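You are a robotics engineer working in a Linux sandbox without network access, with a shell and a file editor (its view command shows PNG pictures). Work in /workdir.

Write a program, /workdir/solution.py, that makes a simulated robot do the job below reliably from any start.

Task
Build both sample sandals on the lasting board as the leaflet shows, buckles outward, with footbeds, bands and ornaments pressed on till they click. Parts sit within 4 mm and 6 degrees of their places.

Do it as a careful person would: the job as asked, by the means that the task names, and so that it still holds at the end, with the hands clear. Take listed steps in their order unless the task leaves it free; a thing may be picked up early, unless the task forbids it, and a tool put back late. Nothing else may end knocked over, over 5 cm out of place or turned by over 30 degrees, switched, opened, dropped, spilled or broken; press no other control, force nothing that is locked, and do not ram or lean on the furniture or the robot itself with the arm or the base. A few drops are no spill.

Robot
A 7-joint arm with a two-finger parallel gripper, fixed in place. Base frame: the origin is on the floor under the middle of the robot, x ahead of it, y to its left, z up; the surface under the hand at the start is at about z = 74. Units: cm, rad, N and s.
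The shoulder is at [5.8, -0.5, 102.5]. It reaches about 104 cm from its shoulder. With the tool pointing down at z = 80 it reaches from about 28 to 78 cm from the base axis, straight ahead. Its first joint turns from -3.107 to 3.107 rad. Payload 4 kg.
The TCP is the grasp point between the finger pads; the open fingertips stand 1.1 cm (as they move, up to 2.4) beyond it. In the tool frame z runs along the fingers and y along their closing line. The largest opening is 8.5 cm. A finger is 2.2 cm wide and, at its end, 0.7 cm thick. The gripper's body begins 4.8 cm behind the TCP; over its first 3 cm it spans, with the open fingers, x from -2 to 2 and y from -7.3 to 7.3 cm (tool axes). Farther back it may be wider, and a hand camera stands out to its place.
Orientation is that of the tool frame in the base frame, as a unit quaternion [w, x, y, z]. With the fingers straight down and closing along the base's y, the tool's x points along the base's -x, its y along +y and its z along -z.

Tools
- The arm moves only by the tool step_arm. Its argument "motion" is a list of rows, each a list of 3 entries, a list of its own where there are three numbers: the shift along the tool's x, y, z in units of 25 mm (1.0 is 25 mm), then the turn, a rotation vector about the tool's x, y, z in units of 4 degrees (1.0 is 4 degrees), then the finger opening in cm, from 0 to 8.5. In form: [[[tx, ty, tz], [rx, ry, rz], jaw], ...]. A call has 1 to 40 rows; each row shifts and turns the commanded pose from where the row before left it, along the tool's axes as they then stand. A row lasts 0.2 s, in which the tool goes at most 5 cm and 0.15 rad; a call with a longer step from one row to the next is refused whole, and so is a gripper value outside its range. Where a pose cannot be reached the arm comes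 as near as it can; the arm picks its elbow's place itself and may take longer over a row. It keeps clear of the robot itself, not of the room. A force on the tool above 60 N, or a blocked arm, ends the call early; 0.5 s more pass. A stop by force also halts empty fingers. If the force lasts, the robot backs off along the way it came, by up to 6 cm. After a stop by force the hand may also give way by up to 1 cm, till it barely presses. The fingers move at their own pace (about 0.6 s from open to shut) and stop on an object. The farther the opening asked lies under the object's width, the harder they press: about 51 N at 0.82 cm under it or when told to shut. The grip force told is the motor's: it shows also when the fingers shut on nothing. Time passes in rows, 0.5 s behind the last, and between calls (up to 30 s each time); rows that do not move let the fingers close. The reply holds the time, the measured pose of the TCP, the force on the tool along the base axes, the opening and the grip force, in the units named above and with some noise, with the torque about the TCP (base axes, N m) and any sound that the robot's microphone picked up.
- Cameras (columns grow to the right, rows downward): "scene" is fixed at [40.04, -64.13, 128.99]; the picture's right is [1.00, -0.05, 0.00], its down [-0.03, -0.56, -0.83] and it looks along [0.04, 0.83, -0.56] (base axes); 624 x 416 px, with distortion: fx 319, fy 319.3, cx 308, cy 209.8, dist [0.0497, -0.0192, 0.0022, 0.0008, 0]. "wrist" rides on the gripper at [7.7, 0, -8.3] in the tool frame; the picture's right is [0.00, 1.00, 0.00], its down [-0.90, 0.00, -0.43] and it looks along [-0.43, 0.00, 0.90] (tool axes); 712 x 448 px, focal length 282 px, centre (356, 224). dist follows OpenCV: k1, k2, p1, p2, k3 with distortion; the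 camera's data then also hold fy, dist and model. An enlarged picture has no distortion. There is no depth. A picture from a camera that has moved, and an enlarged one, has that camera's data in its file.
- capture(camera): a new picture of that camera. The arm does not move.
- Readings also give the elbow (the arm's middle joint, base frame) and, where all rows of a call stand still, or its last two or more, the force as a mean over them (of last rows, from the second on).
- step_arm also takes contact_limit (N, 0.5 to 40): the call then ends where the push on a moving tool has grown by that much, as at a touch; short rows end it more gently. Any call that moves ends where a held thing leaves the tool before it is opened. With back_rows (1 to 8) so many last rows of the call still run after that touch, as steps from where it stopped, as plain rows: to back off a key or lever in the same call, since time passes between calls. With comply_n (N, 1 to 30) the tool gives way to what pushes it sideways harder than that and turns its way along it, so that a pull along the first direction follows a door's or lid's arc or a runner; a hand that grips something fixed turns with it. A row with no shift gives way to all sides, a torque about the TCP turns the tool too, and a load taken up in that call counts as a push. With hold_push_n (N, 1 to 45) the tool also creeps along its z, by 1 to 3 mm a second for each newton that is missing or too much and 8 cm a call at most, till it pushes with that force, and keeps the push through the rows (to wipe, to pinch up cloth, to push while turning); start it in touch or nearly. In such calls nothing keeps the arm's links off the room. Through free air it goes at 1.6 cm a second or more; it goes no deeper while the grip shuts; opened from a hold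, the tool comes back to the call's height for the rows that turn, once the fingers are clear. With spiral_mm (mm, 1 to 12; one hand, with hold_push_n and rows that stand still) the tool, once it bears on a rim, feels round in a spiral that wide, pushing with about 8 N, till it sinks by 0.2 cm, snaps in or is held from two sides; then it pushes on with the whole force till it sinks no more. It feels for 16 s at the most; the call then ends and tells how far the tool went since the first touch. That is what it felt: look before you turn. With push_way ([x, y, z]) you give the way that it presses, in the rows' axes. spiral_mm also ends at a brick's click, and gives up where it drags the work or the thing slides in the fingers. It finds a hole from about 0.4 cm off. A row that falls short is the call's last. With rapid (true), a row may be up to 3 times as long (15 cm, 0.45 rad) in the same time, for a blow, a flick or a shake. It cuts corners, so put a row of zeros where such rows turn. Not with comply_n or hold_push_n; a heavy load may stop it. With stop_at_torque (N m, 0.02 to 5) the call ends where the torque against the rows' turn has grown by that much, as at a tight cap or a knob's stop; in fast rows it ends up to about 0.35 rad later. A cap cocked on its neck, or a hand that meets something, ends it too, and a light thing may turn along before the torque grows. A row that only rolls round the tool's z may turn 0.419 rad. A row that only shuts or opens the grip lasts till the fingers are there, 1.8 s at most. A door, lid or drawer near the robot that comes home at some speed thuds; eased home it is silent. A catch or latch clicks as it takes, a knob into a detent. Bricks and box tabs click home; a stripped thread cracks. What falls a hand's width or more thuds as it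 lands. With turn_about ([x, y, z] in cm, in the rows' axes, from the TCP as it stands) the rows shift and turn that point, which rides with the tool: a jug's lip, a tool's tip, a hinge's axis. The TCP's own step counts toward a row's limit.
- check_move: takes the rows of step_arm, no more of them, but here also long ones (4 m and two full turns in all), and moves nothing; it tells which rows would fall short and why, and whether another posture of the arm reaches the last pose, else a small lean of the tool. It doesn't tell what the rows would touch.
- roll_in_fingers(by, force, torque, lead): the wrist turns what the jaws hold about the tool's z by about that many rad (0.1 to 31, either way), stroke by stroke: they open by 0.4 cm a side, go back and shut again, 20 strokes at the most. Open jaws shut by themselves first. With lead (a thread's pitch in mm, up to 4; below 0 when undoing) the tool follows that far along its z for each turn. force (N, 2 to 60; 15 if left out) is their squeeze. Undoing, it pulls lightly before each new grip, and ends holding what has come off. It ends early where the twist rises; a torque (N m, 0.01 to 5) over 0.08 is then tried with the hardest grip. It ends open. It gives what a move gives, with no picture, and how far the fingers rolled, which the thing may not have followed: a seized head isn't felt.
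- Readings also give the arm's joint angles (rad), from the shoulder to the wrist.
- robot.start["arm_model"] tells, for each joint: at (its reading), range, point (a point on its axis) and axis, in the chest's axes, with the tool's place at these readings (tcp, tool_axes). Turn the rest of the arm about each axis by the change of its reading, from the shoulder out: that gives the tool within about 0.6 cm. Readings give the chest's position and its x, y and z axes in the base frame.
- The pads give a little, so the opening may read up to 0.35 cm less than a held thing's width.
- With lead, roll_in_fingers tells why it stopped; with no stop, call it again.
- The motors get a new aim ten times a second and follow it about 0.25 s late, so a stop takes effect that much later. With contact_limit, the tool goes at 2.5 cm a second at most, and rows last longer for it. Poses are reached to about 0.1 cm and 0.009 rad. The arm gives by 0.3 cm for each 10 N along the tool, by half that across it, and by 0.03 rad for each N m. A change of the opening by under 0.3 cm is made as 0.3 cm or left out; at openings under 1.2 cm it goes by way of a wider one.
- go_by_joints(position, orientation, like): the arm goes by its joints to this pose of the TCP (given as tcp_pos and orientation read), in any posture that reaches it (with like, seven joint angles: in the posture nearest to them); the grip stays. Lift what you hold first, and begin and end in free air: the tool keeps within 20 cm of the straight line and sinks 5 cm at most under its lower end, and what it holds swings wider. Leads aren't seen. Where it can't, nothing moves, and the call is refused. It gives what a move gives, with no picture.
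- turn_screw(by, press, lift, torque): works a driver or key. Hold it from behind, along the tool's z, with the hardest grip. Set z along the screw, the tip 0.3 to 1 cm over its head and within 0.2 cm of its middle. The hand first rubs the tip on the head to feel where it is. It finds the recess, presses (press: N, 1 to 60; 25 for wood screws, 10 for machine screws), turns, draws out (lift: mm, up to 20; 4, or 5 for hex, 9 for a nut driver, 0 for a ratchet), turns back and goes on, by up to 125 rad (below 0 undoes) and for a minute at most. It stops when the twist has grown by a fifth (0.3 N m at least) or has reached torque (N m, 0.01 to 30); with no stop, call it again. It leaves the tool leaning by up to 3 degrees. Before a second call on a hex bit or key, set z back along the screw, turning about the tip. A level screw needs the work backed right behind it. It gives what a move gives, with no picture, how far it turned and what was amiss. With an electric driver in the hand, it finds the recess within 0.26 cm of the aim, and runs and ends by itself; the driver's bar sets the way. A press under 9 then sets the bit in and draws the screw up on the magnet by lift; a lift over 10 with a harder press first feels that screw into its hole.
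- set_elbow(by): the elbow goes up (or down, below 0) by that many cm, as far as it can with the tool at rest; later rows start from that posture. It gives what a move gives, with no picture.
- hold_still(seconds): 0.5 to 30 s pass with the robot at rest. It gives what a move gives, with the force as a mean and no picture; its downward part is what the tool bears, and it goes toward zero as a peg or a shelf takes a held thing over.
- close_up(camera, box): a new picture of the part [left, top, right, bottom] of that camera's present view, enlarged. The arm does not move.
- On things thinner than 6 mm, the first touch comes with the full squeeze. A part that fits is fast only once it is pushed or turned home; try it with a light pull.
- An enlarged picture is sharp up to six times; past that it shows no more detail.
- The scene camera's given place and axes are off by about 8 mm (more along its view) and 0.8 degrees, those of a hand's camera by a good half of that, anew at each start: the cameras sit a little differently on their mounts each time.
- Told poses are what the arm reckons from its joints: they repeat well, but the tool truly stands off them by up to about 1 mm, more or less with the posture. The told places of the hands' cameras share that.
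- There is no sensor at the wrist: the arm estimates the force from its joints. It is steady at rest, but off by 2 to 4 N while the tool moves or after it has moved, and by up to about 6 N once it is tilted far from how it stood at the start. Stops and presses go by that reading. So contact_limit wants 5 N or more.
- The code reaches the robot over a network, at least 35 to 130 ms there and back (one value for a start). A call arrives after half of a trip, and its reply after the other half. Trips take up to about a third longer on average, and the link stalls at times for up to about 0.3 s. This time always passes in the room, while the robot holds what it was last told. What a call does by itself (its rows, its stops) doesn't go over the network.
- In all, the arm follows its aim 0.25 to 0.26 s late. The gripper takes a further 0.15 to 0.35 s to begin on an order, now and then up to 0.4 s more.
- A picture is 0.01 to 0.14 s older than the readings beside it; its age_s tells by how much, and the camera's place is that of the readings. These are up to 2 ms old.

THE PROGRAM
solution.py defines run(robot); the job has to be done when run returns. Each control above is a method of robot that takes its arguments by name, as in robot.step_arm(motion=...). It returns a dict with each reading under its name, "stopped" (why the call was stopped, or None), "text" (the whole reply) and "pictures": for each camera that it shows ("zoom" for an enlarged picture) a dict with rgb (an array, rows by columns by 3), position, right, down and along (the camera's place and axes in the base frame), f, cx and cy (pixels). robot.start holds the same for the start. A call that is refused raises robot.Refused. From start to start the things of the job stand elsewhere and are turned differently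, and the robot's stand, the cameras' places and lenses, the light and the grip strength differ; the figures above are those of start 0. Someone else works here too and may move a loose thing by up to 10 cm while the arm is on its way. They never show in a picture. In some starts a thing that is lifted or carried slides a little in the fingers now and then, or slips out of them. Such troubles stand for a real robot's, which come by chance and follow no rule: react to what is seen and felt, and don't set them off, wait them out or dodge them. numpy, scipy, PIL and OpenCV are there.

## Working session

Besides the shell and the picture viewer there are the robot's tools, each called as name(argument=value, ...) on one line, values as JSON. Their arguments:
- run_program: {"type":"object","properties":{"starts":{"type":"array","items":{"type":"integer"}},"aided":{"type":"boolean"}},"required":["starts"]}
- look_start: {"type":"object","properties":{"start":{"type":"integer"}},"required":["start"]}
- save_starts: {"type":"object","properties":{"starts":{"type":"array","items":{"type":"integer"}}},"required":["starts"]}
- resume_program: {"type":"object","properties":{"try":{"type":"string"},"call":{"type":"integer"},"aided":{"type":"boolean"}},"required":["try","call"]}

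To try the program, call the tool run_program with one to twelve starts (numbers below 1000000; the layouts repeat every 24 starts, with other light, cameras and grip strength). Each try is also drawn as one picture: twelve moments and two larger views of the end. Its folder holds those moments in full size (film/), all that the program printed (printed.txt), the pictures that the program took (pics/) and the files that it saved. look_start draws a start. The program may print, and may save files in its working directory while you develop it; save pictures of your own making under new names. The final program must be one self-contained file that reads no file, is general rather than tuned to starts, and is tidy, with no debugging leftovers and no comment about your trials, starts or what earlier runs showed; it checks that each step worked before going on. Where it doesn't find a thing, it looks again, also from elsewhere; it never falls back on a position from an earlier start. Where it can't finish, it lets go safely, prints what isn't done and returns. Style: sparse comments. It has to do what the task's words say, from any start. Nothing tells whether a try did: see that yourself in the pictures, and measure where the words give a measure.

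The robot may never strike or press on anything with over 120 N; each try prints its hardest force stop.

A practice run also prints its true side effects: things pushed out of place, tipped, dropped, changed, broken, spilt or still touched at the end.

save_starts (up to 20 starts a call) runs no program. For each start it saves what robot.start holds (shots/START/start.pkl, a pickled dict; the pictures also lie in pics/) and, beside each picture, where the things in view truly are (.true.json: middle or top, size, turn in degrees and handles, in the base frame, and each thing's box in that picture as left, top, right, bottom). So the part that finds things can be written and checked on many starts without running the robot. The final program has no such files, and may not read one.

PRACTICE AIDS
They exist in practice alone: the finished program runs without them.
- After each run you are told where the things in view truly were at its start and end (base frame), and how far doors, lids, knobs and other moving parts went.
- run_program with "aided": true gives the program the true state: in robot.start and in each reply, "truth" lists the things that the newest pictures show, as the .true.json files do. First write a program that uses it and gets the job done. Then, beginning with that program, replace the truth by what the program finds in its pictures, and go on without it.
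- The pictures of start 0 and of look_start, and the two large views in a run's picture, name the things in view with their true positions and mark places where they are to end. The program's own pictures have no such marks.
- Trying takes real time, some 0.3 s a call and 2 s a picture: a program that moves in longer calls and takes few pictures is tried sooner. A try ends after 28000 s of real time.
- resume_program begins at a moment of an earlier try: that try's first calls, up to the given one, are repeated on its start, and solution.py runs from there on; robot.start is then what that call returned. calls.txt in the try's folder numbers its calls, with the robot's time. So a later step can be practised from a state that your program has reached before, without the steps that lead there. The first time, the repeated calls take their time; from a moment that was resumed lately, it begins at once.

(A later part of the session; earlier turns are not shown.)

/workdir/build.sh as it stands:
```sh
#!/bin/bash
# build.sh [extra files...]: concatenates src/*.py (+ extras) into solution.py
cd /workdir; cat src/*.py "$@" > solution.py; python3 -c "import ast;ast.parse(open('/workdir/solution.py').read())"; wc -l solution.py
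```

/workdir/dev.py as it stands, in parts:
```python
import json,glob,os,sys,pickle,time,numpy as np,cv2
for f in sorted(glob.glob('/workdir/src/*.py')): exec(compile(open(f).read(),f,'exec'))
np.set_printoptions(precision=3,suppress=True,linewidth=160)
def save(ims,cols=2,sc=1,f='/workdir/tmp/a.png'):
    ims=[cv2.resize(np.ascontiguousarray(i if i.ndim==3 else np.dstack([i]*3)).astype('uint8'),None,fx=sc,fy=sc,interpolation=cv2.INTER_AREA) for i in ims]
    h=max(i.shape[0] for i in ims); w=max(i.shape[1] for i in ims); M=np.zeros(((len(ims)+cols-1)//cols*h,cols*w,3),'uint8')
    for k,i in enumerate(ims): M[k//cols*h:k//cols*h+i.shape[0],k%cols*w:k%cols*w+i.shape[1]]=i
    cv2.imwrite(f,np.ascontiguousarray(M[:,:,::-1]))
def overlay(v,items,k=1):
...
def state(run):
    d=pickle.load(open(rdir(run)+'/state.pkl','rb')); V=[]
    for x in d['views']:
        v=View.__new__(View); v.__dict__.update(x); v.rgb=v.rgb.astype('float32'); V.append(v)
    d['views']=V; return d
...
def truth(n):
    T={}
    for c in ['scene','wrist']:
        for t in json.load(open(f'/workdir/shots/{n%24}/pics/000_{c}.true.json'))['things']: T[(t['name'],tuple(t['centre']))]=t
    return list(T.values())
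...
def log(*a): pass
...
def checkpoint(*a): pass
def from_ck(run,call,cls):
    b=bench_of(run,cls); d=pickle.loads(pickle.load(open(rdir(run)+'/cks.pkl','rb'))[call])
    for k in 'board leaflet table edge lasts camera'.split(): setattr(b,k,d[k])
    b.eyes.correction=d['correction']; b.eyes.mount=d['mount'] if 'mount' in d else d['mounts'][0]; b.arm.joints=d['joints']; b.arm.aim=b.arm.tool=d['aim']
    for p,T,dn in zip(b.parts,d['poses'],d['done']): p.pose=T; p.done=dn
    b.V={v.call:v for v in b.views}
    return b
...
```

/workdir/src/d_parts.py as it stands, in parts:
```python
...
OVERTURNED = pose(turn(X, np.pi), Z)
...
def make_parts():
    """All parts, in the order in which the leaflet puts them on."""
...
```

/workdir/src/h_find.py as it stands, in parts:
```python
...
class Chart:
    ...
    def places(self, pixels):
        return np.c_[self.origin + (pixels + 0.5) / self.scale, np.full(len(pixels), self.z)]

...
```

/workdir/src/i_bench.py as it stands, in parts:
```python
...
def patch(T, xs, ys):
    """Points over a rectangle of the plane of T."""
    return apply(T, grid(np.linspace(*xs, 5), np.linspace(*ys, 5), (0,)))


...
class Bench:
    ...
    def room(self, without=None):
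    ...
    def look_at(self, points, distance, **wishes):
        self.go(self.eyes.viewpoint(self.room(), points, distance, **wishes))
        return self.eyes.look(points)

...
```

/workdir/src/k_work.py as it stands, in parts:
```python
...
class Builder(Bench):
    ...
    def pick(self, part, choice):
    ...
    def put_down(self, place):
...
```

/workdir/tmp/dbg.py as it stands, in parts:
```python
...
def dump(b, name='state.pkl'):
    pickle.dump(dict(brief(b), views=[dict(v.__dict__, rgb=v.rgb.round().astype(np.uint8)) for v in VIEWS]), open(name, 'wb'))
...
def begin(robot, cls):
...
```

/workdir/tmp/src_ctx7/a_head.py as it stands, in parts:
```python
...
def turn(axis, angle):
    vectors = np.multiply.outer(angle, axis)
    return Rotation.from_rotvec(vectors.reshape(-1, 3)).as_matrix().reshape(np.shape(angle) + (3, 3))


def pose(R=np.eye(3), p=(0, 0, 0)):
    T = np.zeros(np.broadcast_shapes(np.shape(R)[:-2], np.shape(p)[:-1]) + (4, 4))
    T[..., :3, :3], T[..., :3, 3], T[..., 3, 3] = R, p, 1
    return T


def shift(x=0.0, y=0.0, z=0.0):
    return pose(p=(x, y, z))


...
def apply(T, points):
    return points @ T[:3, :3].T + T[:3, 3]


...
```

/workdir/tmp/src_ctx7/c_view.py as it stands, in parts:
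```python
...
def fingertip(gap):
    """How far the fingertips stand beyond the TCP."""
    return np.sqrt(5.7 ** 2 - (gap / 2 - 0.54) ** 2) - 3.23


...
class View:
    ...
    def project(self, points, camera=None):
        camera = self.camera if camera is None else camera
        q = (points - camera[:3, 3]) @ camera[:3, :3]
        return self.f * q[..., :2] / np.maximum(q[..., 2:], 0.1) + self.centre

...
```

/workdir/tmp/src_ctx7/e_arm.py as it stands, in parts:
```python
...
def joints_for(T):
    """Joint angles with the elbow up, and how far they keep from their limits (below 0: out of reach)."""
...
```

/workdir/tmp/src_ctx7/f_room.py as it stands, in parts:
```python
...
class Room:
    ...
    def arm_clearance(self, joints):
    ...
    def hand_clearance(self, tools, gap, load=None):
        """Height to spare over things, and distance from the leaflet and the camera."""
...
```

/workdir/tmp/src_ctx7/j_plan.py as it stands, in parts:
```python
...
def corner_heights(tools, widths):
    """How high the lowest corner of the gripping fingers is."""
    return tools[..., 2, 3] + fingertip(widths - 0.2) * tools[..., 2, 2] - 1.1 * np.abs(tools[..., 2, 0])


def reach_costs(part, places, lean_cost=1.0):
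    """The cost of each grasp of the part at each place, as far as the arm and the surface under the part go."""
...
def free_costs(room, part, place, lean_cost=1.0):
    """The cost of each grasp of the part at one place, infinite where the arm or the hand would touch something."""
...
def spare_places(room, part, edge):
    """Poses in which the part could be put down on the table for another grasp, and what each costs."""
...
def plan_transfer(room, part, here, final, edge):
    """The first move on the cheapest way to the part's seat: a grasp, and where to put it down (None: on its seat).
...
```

```bash
cd /workdir; cat runs/028_start24/log.txt | cut -c1-200 | tail -30; cat > tmp/t1.py <<'E'
exec(open('dev.py').read())
b=from_ck('027_start24',386,Builder); part=b.parts[12]; r=1.2
edge = shift(z=r) @ pose(turn(Y, -np.pi / 2)) @ shift(z=-.5)
part.rests=[edge]; room=b.room(part); here=free_costs(room,part,part.pose); places,extra=spare_places(room,part,b.edge); there=reach_costs(part,places)
lean=np.degrees(np.arccos(-part.grasps[:,2,2])).round()
for l in np.unique(lean): print(l,np.isfinite(here[lean==l]).sum(),np.isfinite(there[:,lean==l]).sum(), np.isfinite((there+here)[:,lean==l]).sum())
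E
python3 tmp/t1.py
```

```text
[387]     hold_still 0 {'seconds': 0.5} [54.39, 33.08, 87.35] F [-0.9, -0.1, -3.3] gap 7.56 0.0  mean force: [-0.98, -0.02, -3.28]
[388] POSE left concho [[1.0, 0.001, 0.0, 46.04], [-0.001, 1.0, 0.0, 15.33], [-0.0, -0.0, 1.0, 74.0], [0.0, 0.0, 0.0, 1.0]]
[388]     swing [0.82, 0.63, -0.03, 1.84, 1.22, 0.53, 1.24] -> [0.22, 0.44, 0.0, 1.97, -0.0, 0.74, 1.09] [44.1, 8.4, 86.3]
[390] view 0
[390]     swing [0.18, 0.44, -0.05, 1.96, 0.03, 0.74, 1.06] -> [0.39, 0.55, 0.0, 1.84, -0.0, 0.75, 0.92] [46.2, 16.3, 84.3]
[392] view 1
[392]     swing [0.36, 0.55, -0.03, 1.84, 0.02, 0.75, 0.91] -> [-0.3, 0.68, -0.0, 1.95, -0.71, 0.82, 2.44] [46.0, 3.2, 81.1]
[394] view 2
[394] cost inf
[394] pick [0.   0.   2.58] width 2.4 lean -0.0
[395]     step_arm 3  [45.94, 3.27, 81.12] F [-0.4, 1.5, -1.9] gap 3.84 0.0  mean force: [-0.42, 1.57, -1.78] joints allow a turn about the tool's z of: [5.934, -2.443]
[395]     swing [-0.33, 0.68, -0.04, 1.95, -0.68, 0.8, 2.41] -> [0.37, 0.57, 0.0, 1.87, 0.0, 0.7, -0.37] [46.0, 15.3, 83.1]
[397] view 3
[398]     step_arm 1  [46.05, 15.36, 82.06] F [0.0, 0.7, -0.8] gap 3.84 0.2  joints allow a turn about the tool's z of: [3.665, -4.538]
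[399]     step_arm 14 {'contact_limit': 6} [46.08, 15.33, 76.61] F [0.6, 1.2, 0.0] gap 3.84 0.0  joints allow a turn about the tool's z of: [3.665, -4.538]
[400]     step_arm 3  [46.08, 15.33, 76.62] F [0.7, 1.3, 0.1] gap 2.4 32.5  mean force: [0.69, 1.18, 0.04] joints allow a turn about the tool's z of: [3.665, -4.538]
[401]     step_arm 5  [45.99, 15.33, 83.16] F [0.4, 0.2, -1.8] gap 2.4 32.4  joints allow a turn about the tool's z of: [3.665, -4.538]
[401] put down (70.35,3.65,75.20 y45.0 t90.0)
0.0 37 0 0
7.0 40 0 0
14.0 34 0 0
21.0 30 0 0
28.0 24 0 0
35.0 18 0 0
42.0 12 208 103
49.0 3 939 124
56.0 3 1937 132
124.0 0 1970 0
152.0 0 0 0
180.0 0 0 0
nan 0 0 0/workdir/tmp/t1.py:5: RuntimeWarning: invalid value encountered in arccos
  lean=np.degrees(np.arccos(-part.grasps[:,2,2])).round()
```

```bash
cd /workdir; cat > tmp/t1.py <<'E'
exec(open('dev.py').read())
b=from_ck('027_start24',386,Builder); part=b.parts[12]; r=1.2
edge = shift(z=r) @ pose(turn(Y, -np.pi / 2)) @ shift(z=-.5)
part.rests=[edge]; room=b.room(part); here=free_costs(room,part,part.pose); places,extra=spare_places(room,part,b.edge); there=reach_costs(part,places)
lean=np.degrees(np.arccos(np.clip(-part.grasps[:,2,2],-1,1))).round()
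for k in np.argsort((there + here).min(1) + extra)[:6]:
    g=(there[k]+here).argmin(); T=(places[k]@part.grasps[g])[None]
    print(places[k][:3,3],lean[g],room.hand_clearance(T,3.8),room.arm_clearance(joints_for(T)[0]),corner_heights(T,2.4), T[0,2])
print(apply(edge,part.points).min(0))
E
python3 tmp/t1.py
```

```text
[62.129  5.517 75.2  ] 42.0 (array([-2.344]), array([7.61])) [-0.334] [74.254] [ 0.525 -0.707 -0.473 75.988]
[62.25   5.567 75.2  ] 42.0 (array([-2.344]), array([5.687])) [-0.563] [74.254] [ 0.525 -0.707 -0.473 75.988]
[62.25   4.433 75.2  ] 42.0 (array([-2.344]), array([16.807])) [-0.334] [74.254] [ 0.525 -0.707 -0.473 75.988]
[62.354  4.354 75.2  ] 42.0 (array([-2.344]), array([16.522])) [-0.334] [74.254] [ 0.525 -0.707 -0.473 75.988]
[62.433  4.25  75.2  ] 42.0 (array([-2.344]), array([14.932])) [-0.334] [74.254] [ 0.525 -0.707 -0.473 75.988]
[62.483  4.129 75.2  ] 42.0 (array([-2.344]), array([12.242])) [-0.334] [74.254] [ 0.525 -0.707 -0.473 75.988]
[-0.15 -1.2  -0.  ]
```

```bash
cd /workdir; cat > sub.py <<'E'
def sub(f,a,b):
    f='/workdir/src/'+f+'.py'; s=open(f).read(); assert s.count(a)==1,(f,a,s.count(a)); open(f,'w').write(s.replace(a,b))
E
python3 - <<'E'
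from sub import sub
sub('j_plan','''    return tools[..., 2, 3] + fingertip(widths - 0.2) * tools[..., 2, 2] - 1.1 * np.abs(tools[..., 2, 0])
''','''    across, aside, along, height = np.moveaxis(tools[..., 2, :], -1, 0)
    return height + fingertip(widths - 0.2) * along - 1.1 * np.abs(across) - widths / 2 * np.abs(aside)
''')
sub('j_plan','''(tools[..., 2, 2] < -0.47) & (corner''','''(tools[..., 2, 2] < -0.47) & (np.abs(tools[..., 2, 1]) < 0.5)
            & (corner''')
E
./build.sh tmp/dbg.py tmp/res.py tmp/x9.py
```

```text
2026 solution.py
```

resume_program(try="027_start24", call=386)

```text
start 24: the program crashed; ended at 805 s after 22 calls; force stops 0; side effects: sp concho l is still touched; picture: runs/029_start24/film.png
truly, at the start (base frame, cm): left outsole middle [63.0, 10.5, 75.1], turned 92.0 degrees; left midsole middle [72.7, 58.9, 74.5], turned 88.0 degrees; right outsole middle [62.1, 45.8, 75.1], turned 93.0 degrees; right midsole middle [70.6, 0.4, 74.5], turned 90.0 degrees; left footbed middle [62.9, -18.4, 74.5], turned -37.0 degrees; toe band middle [47.1, 7.7, 75.0], turned 7.0 degrees; flower ornament middle [46.6, 44.9, 74.5], turned -92.0 degrees; buckle band middle [41.3, 54.1, 75.0], turned -56.0 degrees; instep band middle [36.6, 1.7, 75.1], turned 54.0 degrees; concho ornament middle [46.0, 15.3, 74.5], turned 112.0 degrees; right footbed middle [61.8, 74.9, 74.5], turned 46.0 degrees; toe band middle [43.9, 73.1, 75.0], turned 171.0 degrees; flower ornament middle [45.0, 28.5, 74.5], turned 168.0 degrees; buckle band middle [51.4, -0.9, 75.0], turned -91.0 degrees; instep band middle [46.4, 66.1, 75.1], turned 105.0 degrees; concho ornament middle [50.8, 53.7, 74.5], turned -17.0 degrees
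truly, at the end (base frame, cm): left outsole middle [62.1, 22.8, 76.7], turned 90.0 degrees; left midsole middle [62.1, 22.8, 76.9], turned 90.0 degrees; right outsole middle [62.2, 33.3, 76.7], turned 90.0 degrees; right midsole middle [62.2, 33.4, 76.9], turned 90.0 degrees; left footbed middle [62.1, 22.8, 78.0], turned 90.0 degrees; toe band middle [55.5, 23.0, 79.8], turned 90.0 degrees; buckle band middle [59.4, 22.6, 80.1], turned 90.0 degrees; instep band middle [63.3, 22.6, 80.8], turned 90.0 degrees; concho ornament middle [68.0, -10.1, 79.2], turned 135.0 degrees; right footbed middle [62.2, 33.3, 78.0], turned 90.0 degrees; toe band middle [55.5, 33.1, 79.8], turned 89.0 degrees; buckle band middle [59.4, 33.5, 80.1], turned 90.0 degrees; instep band middle [63.3, 33.5, 80.8], turned 89.0 degrees; shoe last middle [39.0, -15.0, 77.8], turned 90.0 degrees; shoe last middle [29.0, -15.0, 77.8], turned 90.0 degrees; lasting board middle [62.0, 28.0, 75.0], turned 90.0 degrees
Traceback (most recent call last):
  File "solution.py", line 2024, in run
    b.pick(part, c.argmin()); b.put_down(places[k])
                              ~~~~~~~~~~^^^^^^^^^^^
  File "solution.py", line 1743, in put_down
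    raise Trouble('something lies where it was to be put down')
<run_path>.Trouble: something lies where it was to be put down
```

```bash
cd /workdir; cat runs/029_start24/log.txt | cut -c1-220 | tail -16
```

```text
[394] pick [0.   0.   2.58] width 2.4 lean -0.0
[395]     step_arm 3  [45.98, 3.24, 81.11] F [-0.4, 1.2, -1.9] gap 3.84 0.1  mean force: [-0.47, 1.22, -1.82] joints allow a turn about the tool's z of: [5.934, -2.443]
[395]     swing [-0.33, 0.68, -0.04, 1.95, -0.68, 0.8, 2.42] -> [0.37, 0.57, 0.0, 1.87, 0.0, 0.7, -0.37] [46.0, 15.3, 83.1]
[397] view 3
[398]     step_arm 1  [46.0, 15.36, 82.06] F [0.4, 1.1, -0.6] gap 3.84 0.0  joints allow a turn about the tool's z of: [3.665, -4.538]
[399]     step_arm 14 {'contact_limit': 6} [46.05, 15.34, 76.63] F [0.8, 1.1, -0.4] gap 3.84 0.1  joints allow a turn about the tool's z of: [3.665, -4.538]
[400]     step_arm 3  [46.04, 15.34, 76.62] F [1.0, 1.2, -0.1] gap 2.4 32.9  mean force: [0.97, 1.15, 0.05] joints allow a turn about the tool's z of: [3.665, -4.538]
[401]     step_arm 5  [46.04, 15.33, 83.18] F [0.3, 0.1, -1.3] gap 2.4 32.0  joints allow a turn about the tool's z of: [3.665, -4.538]
[401] put down (68.35,-9.65,75.20 y135.0 t90.0)
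[401]     swing [0.38, 0.56, 0.02, 1.87, -0.02, 0.7, -0.34] -> [-0.17, 0.86, 0.01, 1.72, -0.83, 1.12, 1.2] [48.6, 13.1, 81.6]
[402]     swing [-0.18, 0.86, 0.0, 1.73, -0.83, 1.12, 1.19] -> [-0.71, 1.16, -0.0, 1.57, -1.63, 1.54, 2.73] [66.5, -11.5, 90.2]
[403]     swing [-0.72, 1.16, -0.0, 1.57, -1.62, 1.54, 2.73] -> [-0.71, 1.41, -0.0, 1.42, -1.64, 1.55, 2.83] [66.5, -11.5, 79.2]
[405] view 4
[406]     step_arm 1  [66.65, -11.46, 79.1] F [-0.5, 1.8, 12.5] gap 2.4 32.5  joints allow a turn about the tool's z of: [5.76, -0.175]
[407]     step_arm 7 {'contact_limit': 6} [66.59, -11.46, 79.15] F [-1.1, 1.0, 2.1] gap 2.4 32.2 stopped in row 3: the force on the tool changed by as much as was asked; the commanded pose now lies on the row's line, as 
[408]     step_arm 7 {'contact_limit': 6} [66.53, -11.47, 79.23] F [-0.9, 1.8, 1.6] gap 2.4 32.4 stopped in row 3: the force on the tool changed by as much as was asked; the commanded pose now lies on the row's line, as 
```

View /workdir/runs/029_start24/film.png

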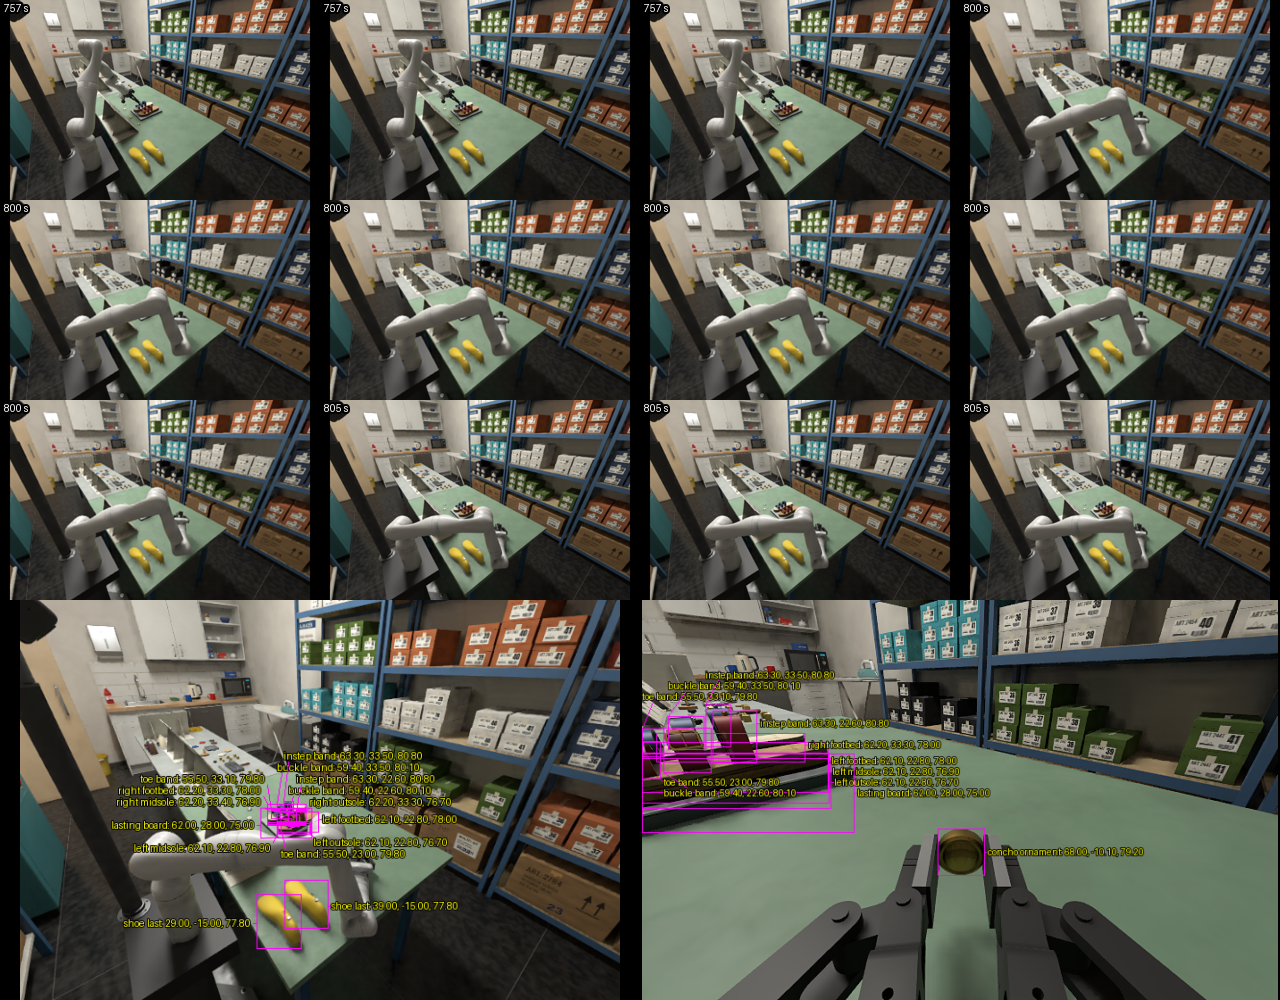

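```bash
cd /workdir; grep cost runs/029_start24/log.txt; python3 tmp/t1.py
```

```text
[394] cost inf
[62.5  4.  75.2] 0.0 (array([-4.9]), array([0.305])) [-6.8] [74.1] [ 1.   0.  -0.  75.2]
[62.5 -4.  75.2] 0.0 (array([-4.964]), array([6.649])) [-9.] [74.1] [ 1.   0.  -0.  75.2]
[56.5 10.  75.2] 0.0 (array([-4.9]), array([0.])) [-6.8] [74.1] [ 1.   0.  -0.  75.2]
[ 60.5 -12.   75.2] 0.0 (array([-8.6]), array([13.552])) [-12.1] [74.1] [ 1.   0.  -0.  75.2]
[54.5  2.  75.2] 0.0 (array([-4.9]), array([0.])) [-6.8] [74.1] [ 1.   0.  -0.  75.2]
[ 58.5 -20.   75.2] 0.0 (array([-10.9]), array([20.861])) [-14.4] [74.1] [ 1.   0.  -0.  75.2]
[-0.15 -1.2  -0.  ]
```

```bash
cd /workdir; python3 - <<'E'
from sub import sub
sub('j_plan','''    there, checked = reach_costs(part, places), np.zeros(len(places), bool)
''','''    there, checked = reach_costs(part, places)[:, part.twins].min(1), np.zeros(len(places), bool)
''')
sub('j_plan','''        if checked[way].all():
            return first, places[way[0]] if way else None
        for k in way:
            there[k], checked[k] = free_costs(room, part, places[k]), True
''','''        if not way:
            return first, None
        if checked[way].all():
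            turned = free_costs(room, part, places[way[0]])[part.twins[:, first]].argmin()
            return first, places[way[0]] @ part.symmetries[turned]
        for k in way:
            there[k], checked[k] = free_costs(room, part, places[k])[part.twins].min(0), True
''')
E
cat > tmp/x9.py <<'E'
def plan9(b, part, rest):
    part.rests = [rest]
    room = b.room(part); here = free_costs(room, part, part.pose)
    places, extra = spare_places(room, part, b.edge)
    there = reach_costs(part, places)[:, part.twins].min(1)
    for k in np.argsort((there + here).min(1) + extra)[:60]:
        f = free_costs(room, part, places[k]); c = f[part.twins].min(0) + here
        if np.isfinite(c.min()): return c.argmin(), places[k] @ part.symmetries[f[part.twins[:, c.argmin()]].argmin()]
    return None, None
def run(robot):
    b = begin(robot, Builder)
    def views(part):
        c = apply(part.pose, np.array([0, 0, .5])); vs = []
        log('POSE', part.name, part.pose.round(3).tolist())
        for k in range(3):
            vs.append(b.look_at(patch(shift(*c), (-3, 3), (-3, 3)), 20, avoid=vs))
    try:
        for part in (b.parts[12], b.parts[15], b.parts[13], b.parts[14]):
            r = 1.2 if part.kind == 'concho' else 1.35
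            edge, over = shift(z=r) @ pose(turn(Y, -np.pi / 2)) @ shift(z=-.5), OVERTURNED
            views(part)
            for rest in (edge, over):
                g, place = plan9(b, part, rest)
                if g is None: log('NOPLAN'); break
                b.sighted = lambda *a: True
                b.weigh_up = lambda *a: None
                b.pick(part, g); b.put_down(place)
                views(part); checkpoint(b)
    finally: dump(b)
E
cat > tmp/t1.py <<'E'
exec(open('dev.py').read()); exec(open('tmp/x9.py').read())
b=from_ck('027_start24',386,Builder)
for part in b.parts[12:]:
    r = 1.2 if part.kind == 'concho' else 1.35
    for rest in (shift(z=r) @ pose(turn(Y, -np.pi / 2)) @ shift(z=-.5), OVERTURNED):
        t=time.time(); g,place=plan9(b,part,rest); print(part.name,g,place is not None and (place[:3,3],(part.pose@part.grasps[g])[2],(place@part.grasps[g])[2]),time.time()-t)
        if g is not None: part.pose=place
E
python3 tmp/t1.py
```

```text
left concho 526 (array([62. ,  6.5, 75.2]), array([ 0.829, -0.   , -0.559, 76.418]), array([-0.559,  0.   , -0.829, 76.833])) 0.2025127410888672
left concho None False 0.1356639862060547
right concho 406 (array([50. , 54.5, 75.2]), array([ 0.829, -0.   , -0.559, 76.418]), array([-0.559,  0.   , -0.829, 76.833])) 0.12050414085388184
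right concho None False 0.09433531761169434
left flower 163 (array([50.354, 45.646, 75.35 ]), array([ 0.755, -0.   , -0.656, 76.562]), array([-0.656,  0.   , -0.755, 76.721])) 0.1350102424621582
left flower None False 0.1081838607788086
right flower None False 0.26488280296325684
right flower None False 0.1294100284576416
```

```bash
cd /workdir; cat > tmp/x9.py <<'E'
def plan9(b, part):
    r = 1.2 if part.kind == 'concho' else 1.35
    edge = shift(z=r) @ pose(turn(Y, -np.pi / 2)) @ shift(z=-.5)
    room = b.room(part); here = free_costs(room, part, part.pose)
    final = np.where(part.grasps[:, 2, 2] > 0, 0, np.inf)
    if part.pose[2, 2] > .5:
        part.rests = [np.eye(4), edge]
        return plan_transfer(room, part, here, final, b.edge)
    part.rests = [OVERTURNED]
    places, extra = spare_places(room, part, b.edge)
    there = reach_costs(part, places)[:, part.twins].min(1)
    for k in np.argsort((there + here).min(1) + extra)[:60]:
        f = free_costs(room, part, places[k]); c = f[part.twins].min(0) + here
        if np.isfinite(c.min()): return c.argmin(), places[k] @ part.symmetries[f[part.twins[:, c.argmin()]].argmin()]
    return None, None
def run(robot):
    b = begin(robot, Builder)
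    def views(part):
        c = apply(part.pose, np.array([0, 0, .5])); vs = []
        log('POSE', part.name, part.pose.round(3).tolist())
        for k in range(3):
            vs.append(b.look_at(patch(shift(*c), (-3, 3), (-3, 3)), 20, avoid=vs))
    try:
        for part in (b.parts[12], b.parts[15], b.parts[13], b.parts[14]):
            views(part)
            while part.pose[2, 2] > -.5:
                g, place = plan9(b, part)
                if place is None: log('NOPLAN'); break
                b.sighted = lambda *a: True
                b.weigh_up = lambda *a: None
                b.pick(part, g); b.put_down(place)
                views(part); checkpoint(b)
    finally: dump(b)
E
cat > tmp/t1.py <<'E'
exec(open('dev.py').read()); exec(open('tmp/x9.py').read())
b=from_ck('027_start24',386,Builder)
for part in (b.parts[12], b.parts[15], b.parts[13], b.parts[14]):
    while part.pose[2,2]>-.5:
        t=time.time(); g,place=plan9(b,part); print(part.name,g,place is not None and (place[:3,3],(part.pose@part.grasps[g])[2],(place@part.grasps[g])[2]),time.time()-t)
        if place is None: break
        part.pose=place
E
python3 tmp/t1.py; ./build.sh tmp/dbg.py tmp/res.py tmp/x9.py
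```

```text
left concho 526 (array([62. ,  6.5, 75.2]), array([ 0.829, -0.   , -0.559, 76.418]), array([-0.559,  0.   , -0.829, 76.833])) 0.46829915046691895
left concho None False 0.10657477378845215
right flower 0 (array([62., -4., 74.]), array([-0.   , -0.   , -1.   , 76.566]), array([ 0.   ,  0.   , -1.   , 76.566])) 0.37018489837646484
right flower 163 (array([62.  , -4.5 , 75.35]), array([ 0.755, -0.   , -0.656, 76.562]), array([-0.656,  0.   , -0.755, 76.721])) 0.2736990451812744
right flower None False 0.10691690444946289
right concho 406 (array([39.567, 58.25 , 75.2  ]), array([ 0.829, -0.   , -0.559, 76.418]), array([-0.559,  0.   , -0.829, 76.833])) 0.41332554817199707
right concho None False 0.10002255439758301
left flower 163 (array([50.354, 45.646, 75.35 ]), array([ 0.755, -0.   , -0.656, 76.562]), array([-0.656,  0.   , -0.755, 76.721])) 0.25818562507629395
left flower None False 0.12193536758422852
2036 solution.py
```

```bash
cd /workdir; python3 - <<'E'
exec(open('dev.py').read())
for t in truth(0):
    if 'ornament' in t['name'] or 'band' in t['name']: print(t)
E
sed -i 's/^    r = 1.2 if part.kind == .concho. else 1.35$/    part.points = np.vstack([part.points, Z]); r = 1.2 if part.kind == "concho" else 1.35/' tmp/x9.py; python3 tmp/t1.py; ./build.sh tmp/dbg.py tmp/res.py tmp/x9.py
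```

```text
{'name': 'toe band', 'centre': [47.1, 7.7, 75.0], 'size': [6.1, 2.0, 4.0], 'yaw': 7.0, 'tilt': 90, 'foot_top_z': [74.0, 76.0], 'box': [370, 58, 408, 122]}
{'name': 'flower ornament', 'centre': [46.6, 44.9, 74.5], 'size': [2.6, 2.6, 1.0], 'yaw': -92.0, 'tilt': 0, 'foot_top_z': [74.0, 75.0], 'box': [701, 76, 712, 100]}
{'name': 'buckle band', 'centre': [41.3, 54.1, 75.0], 'size': [5.8, 2.0, 4.4], 'yaw': -56.0, 'tilt': 90, 'foot_top_z': [74.0, 76.0]}
{'name': 'instep band', 'centre': [36.6, 1.7, 75.1], 'size': [4.7, 2.2, 6.0], 'yaw': 54.0, 'tilt': 90, 'foot_top_z': [74.0, 76.2], 'box': [312, 0, 340, 5]}
{'name': 'concho ornament', 'centre': [46.0, 15.3, 74.5], 'size': [2.4, 2.4, 1.0], 'yaw': 112.0, 'tilt': 0, 'foot_top_z': [74.0, 75.0], 'box': [444, 69, 468, 93]}
{'name': 'toe band', 'centre': [43.9, 73.1, 75.0], 'size': [6.1, 2.0, 4.0], 'yaw': 171.0, 'tilt': 90, 'foot_top_z': [74.0, 76.0]}
{'name': 'flower ornament', 'centre': [45.0, 28.5, 74.5], 'size': [2.6, 2.6, 1.0], 'yaw': 168.0, 'tilt': 0, 'foot_top_z': [74.0, 75.0], 'box': [562, 56, 592, 84]}
{'name': 'buckle band', 'centre': [51.4, -0.9, 75.0], 'size': [5.8, 2.0, 4.4], 'yaw': -91.0, 'tilt': 90, 'foot_top_z': [74.0, 76.0], 'box': [285, 112, 338, 155]}
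{'name': 'instep band', 'centre': [46.4, 66.1, 75.1], 'size': [4.7, 2.2, 6.0], 'yaw': 105.0, 'tilt': 90, 'foot_top_z': [74.0, 76.2]}
{'name': 'concho ornament', 'centre': [50.8, 53.7, 74.5], 'size': [2.4, 2.4, 1.0], 'yaw': -17.0, 'tilt': 0, 'foot_top_z': [74.0, 75.0]}
left concho 526 (array([62. ,  6.5, 75.2]), array([ 0.829, -0.   , -0.559, 76.418]), array([-0.559,  0.   , -0.829, 76.833])) 0.365736722946167
left concho None False 1.8604035377502441
right flower 0 (array([62., -4., 74.]), array([-0.   , -0.   , -1.   , 76.566]), array([ 0.   ,  0.   , -1.   , 76.566])) 0.39539504051208496
right flower 163 (array([62.129, -4.483, 75.35 ]), array([ 0.755, -0.   , -0.656, 76.562]), array([-0.656,  0.   , -0.755, 76.721])) 0.23644399642944336
right flower 71 (array([62., -6., 75.]), array([-0.559,  0.   , -0.829, 76.969]), array([ 0.829, -0.   , -0.559, 76.408])) 0.11228442192077637
right concho 406 (array([39.567, 58.25 , 75.2  ]), array([ 0.829, -0.   , -0.559, 76.418]), array([-0.559,  0.   , -0.829, 76.833])) 0.5135977268218994
right concho 215 (array([40., 58., 75.]), array([-0.559,  0.   , -0.829, 76.833]), array([ 0.829, -0.   , -0.559, 76.418])) 0.6628532409667969
left flower 163 (array([50.354, 45.646, 75.35 ]), array([ 0.755, -0.   , -0.656, 76.562]), array([-0.656,  0.   , -0.755, 76.721])) 0.24384331703186035
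left flower None False 0.49175524711608887
2036 solution.py
```

resume_program(try="027_start24", call=386)

```text
start 24: the program ran to its end; ended at 1105 s after 186 calls; force stops 0; side effects: none; picture: runs/030_start24/film.png
truly, at the start (base frame, cm): left outsole middle [63.0, 10.5, 75.1], turned 92.0 degrees; left midsole middle [72.7, 58.9, 74.5], turned 88.0 degrees; right outsole middle [62.1, 45.8, 75.1], turned 93.0 degrees; right midsole middle [70.6, 0.4, 74.5], turned 90.0 degrees; left footbed middle [62.9, -18.4, 74.5], turned -37.0 degrees; toe band middle [47.1, 7.7, 75.0], turned 7.0 degrees; flower ornament middle [46.6, 44.9, 74.5], turned -92.0 degrees; buckle band middle [41.3, 54.1, 75.0], turned -56.0 degrees; instep band middle [36.6, 1.7, 75.1], turned 54.0 degrees; concho ornament middle [46.0, 15.3, 74.5], turned 112.0 degrees; right footbed middle [61.8, 74.9, 74.5], turned 46.0 degrees; toe band middle [43.9, 73.1, 75.0], turned 171.0 degrees; flower ornament middle [45.0, 28.5, 74.5], turned 168.0 degrees; buckle band middle [51.4, -0.9, 75.0], turned -91.0 degrees; instep band middle [46.4, 66.1, 75.1], turned 105.0 degrees; concho ornament middle [50.8, 53.7, 74.5], turned -17.0 degrees
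truly, at the end (base frame, cm): left outsole middle [62.1, 22.8, 76.7], turned 90.0 degrees; left midsole middle [62.1, 22.8, 76.9], turned 90.0 degrees; right outsole middle [62.2, 33.3, 76.7], turned 90.0 degrees; right midsole middle [62.2, 33.4, 76.9], turned 90.0 degrees; left footbed middle [62.1, 22.8, 78.0], turned 90.0 degrees; toe band middle [55.5, 23.0, 79.8], turned 90.0 degrees; flower ornament middle [49.8, 45.5, 75.3], turned -112.0 degrees; buckle band middle [59.4, 22.6, 80.1], turned 90.0 degrees; instep band middle [63.3, 22.6, 80.8], turned 90.0 degrees; concho ornament middle [62.0, 6.1, 75.2], turned -159.0 degrees; right footbed middle [62.2, 33.3, 78.0], turned 90.0 degrees; toe band middle [55.5, 33.1, 79.8], turned 89.0 degrees; flower ornament middle [62.1, -6.0, 74.5], turned 18.0 degrees; buckle band middle [59.4, 33.5, 80.1], turned 90.0 degrees; instep band middle [63.3, 33.5, 80.8], turned 89.0 degrees; leaflet middle [31.6, 28.0, 87.3], turned 90.0 degrees
```

```bash
cd /workdir; grep -c . runs/030_start24/log.txt; grep "POSE\|NOPLAN\|TROUBLE" runs/030_start24/log.txt | cut -c1-170; cat > tmp/t1.py <<'E'
exec(open('dev.py').read())
import re
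d=state('030_start24'); V={v.call:v for v in d['views']}; ims=[]
P={p.name:p for p in make_parts()}
for l in open('runs/030_start24/log.txt'):
    m=re.match(r'\[(\d+)\] POSE (\w+ \w+) (.*)',l)
    if m:
        T=np.array(eval(m[3])); vs=[V[c] for c in sorted(V) if c>int(m[1])][:3]
        for v in vs:
            c=v.project(apply(T,np.array([[0,0,.5]])))[0].astype(int); im=overlay(v,[]); im=np.pad(im,((110,110),(110,110),(0,0)))
            ims.append(im[c[1]:c[1]+220,c[0]:c[0]+220])
save(ims,6,1.2)
E
python3 tmp/t1.py
```

```text
219
[388] POSE left concho [[1.0, 0.001, 0.0, 46.04], [-0.001, 1.0, 0.0, 15.33], [-0.0, -0.0, 1.0, 74.0], [0.0, 0.0, 0.0, 1.0]]
[408] POSE left concho [[-0.707, -0.707, -0.0, 62.0], [0.0, -0.0, -1.0, 6.5], [0.707, -0.707, 0.0, 75.2], [0.0, 0.0, 0.0, 1.0]]
[414] NOPLAN
[414] POSE right flower [[0.84, -0.542, 0.0, 44.956], [0.542, 0.84, -0.0, 28.51], [-0.0, 0.0, 1.0, 74.0], [0.0, 0.0, 0.0, 1.0]]
[437] POSE right flower [[1.0, 0.0, 0.0, 62.0], [0.0, 1.0, 0.0, -4.0], [0.0, 0.0, 1.0, 74.0], [0.0, 0.0, 0.0, 1.0]]
[460] POSE right flower [[0.966, 0.0, -0.259, 62.129], [0.259, 0.0, 0.966, -4.483], [0.0, -1.0, 0.0, 75.35], [0.0, 0.0, 0.0, 1.0]]
[480] POSE right flower [[-1.0, -0.0, 0.0, 62.0], [-0.0, 1.0, -0.0, -6.0], [0.0, -0.0, -1.0, 75.0], [0.0, 0.0, 0.0, 1.0]]
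[486] POSE right concho [[1.0, 0.005, 0.0, 50.77], [-0.005, 1.0, -0.0, 53.562], [-0.0, 0.0, 1.0, 74.0], [0.0, 0.0, 0.0, 1.0]]
[514] POSE right concho [[-0.433, 0.25, 0.866, 39.567], [-0.75, 0.433, -0.5, 58.25], [-0.5, -0.866, 0.0, 75.2], [0.0, 0.0, 0.0, 1.0]]
[538] POSE right concho [[-0.966, -0.259, 0.0, 40.0], [-0.259, 0.966, -0.0, 58.0], [0.0, -0.0, -1.0, 75.0], [0.0, 0.0, 0.0, 1.0]]
[544] POSE left flower [[0.999, 0.036, 0.0, 46.558], [-0.036, 0.999, -0.0, 44.994], [-0.0, 0.0, 1.0, 74.0], [0.0, 0.0, 0.0, 1.0]]
[566] POSE left flower [[0.707, 0.0, -0.707, 50.354], [0.707, 0.0, 0.707, 45.646], [0.0, -1.0, 0.0, 75.35], [0.0, 0.0, 0.0, 1.0]]
[572] NOPLAN
```

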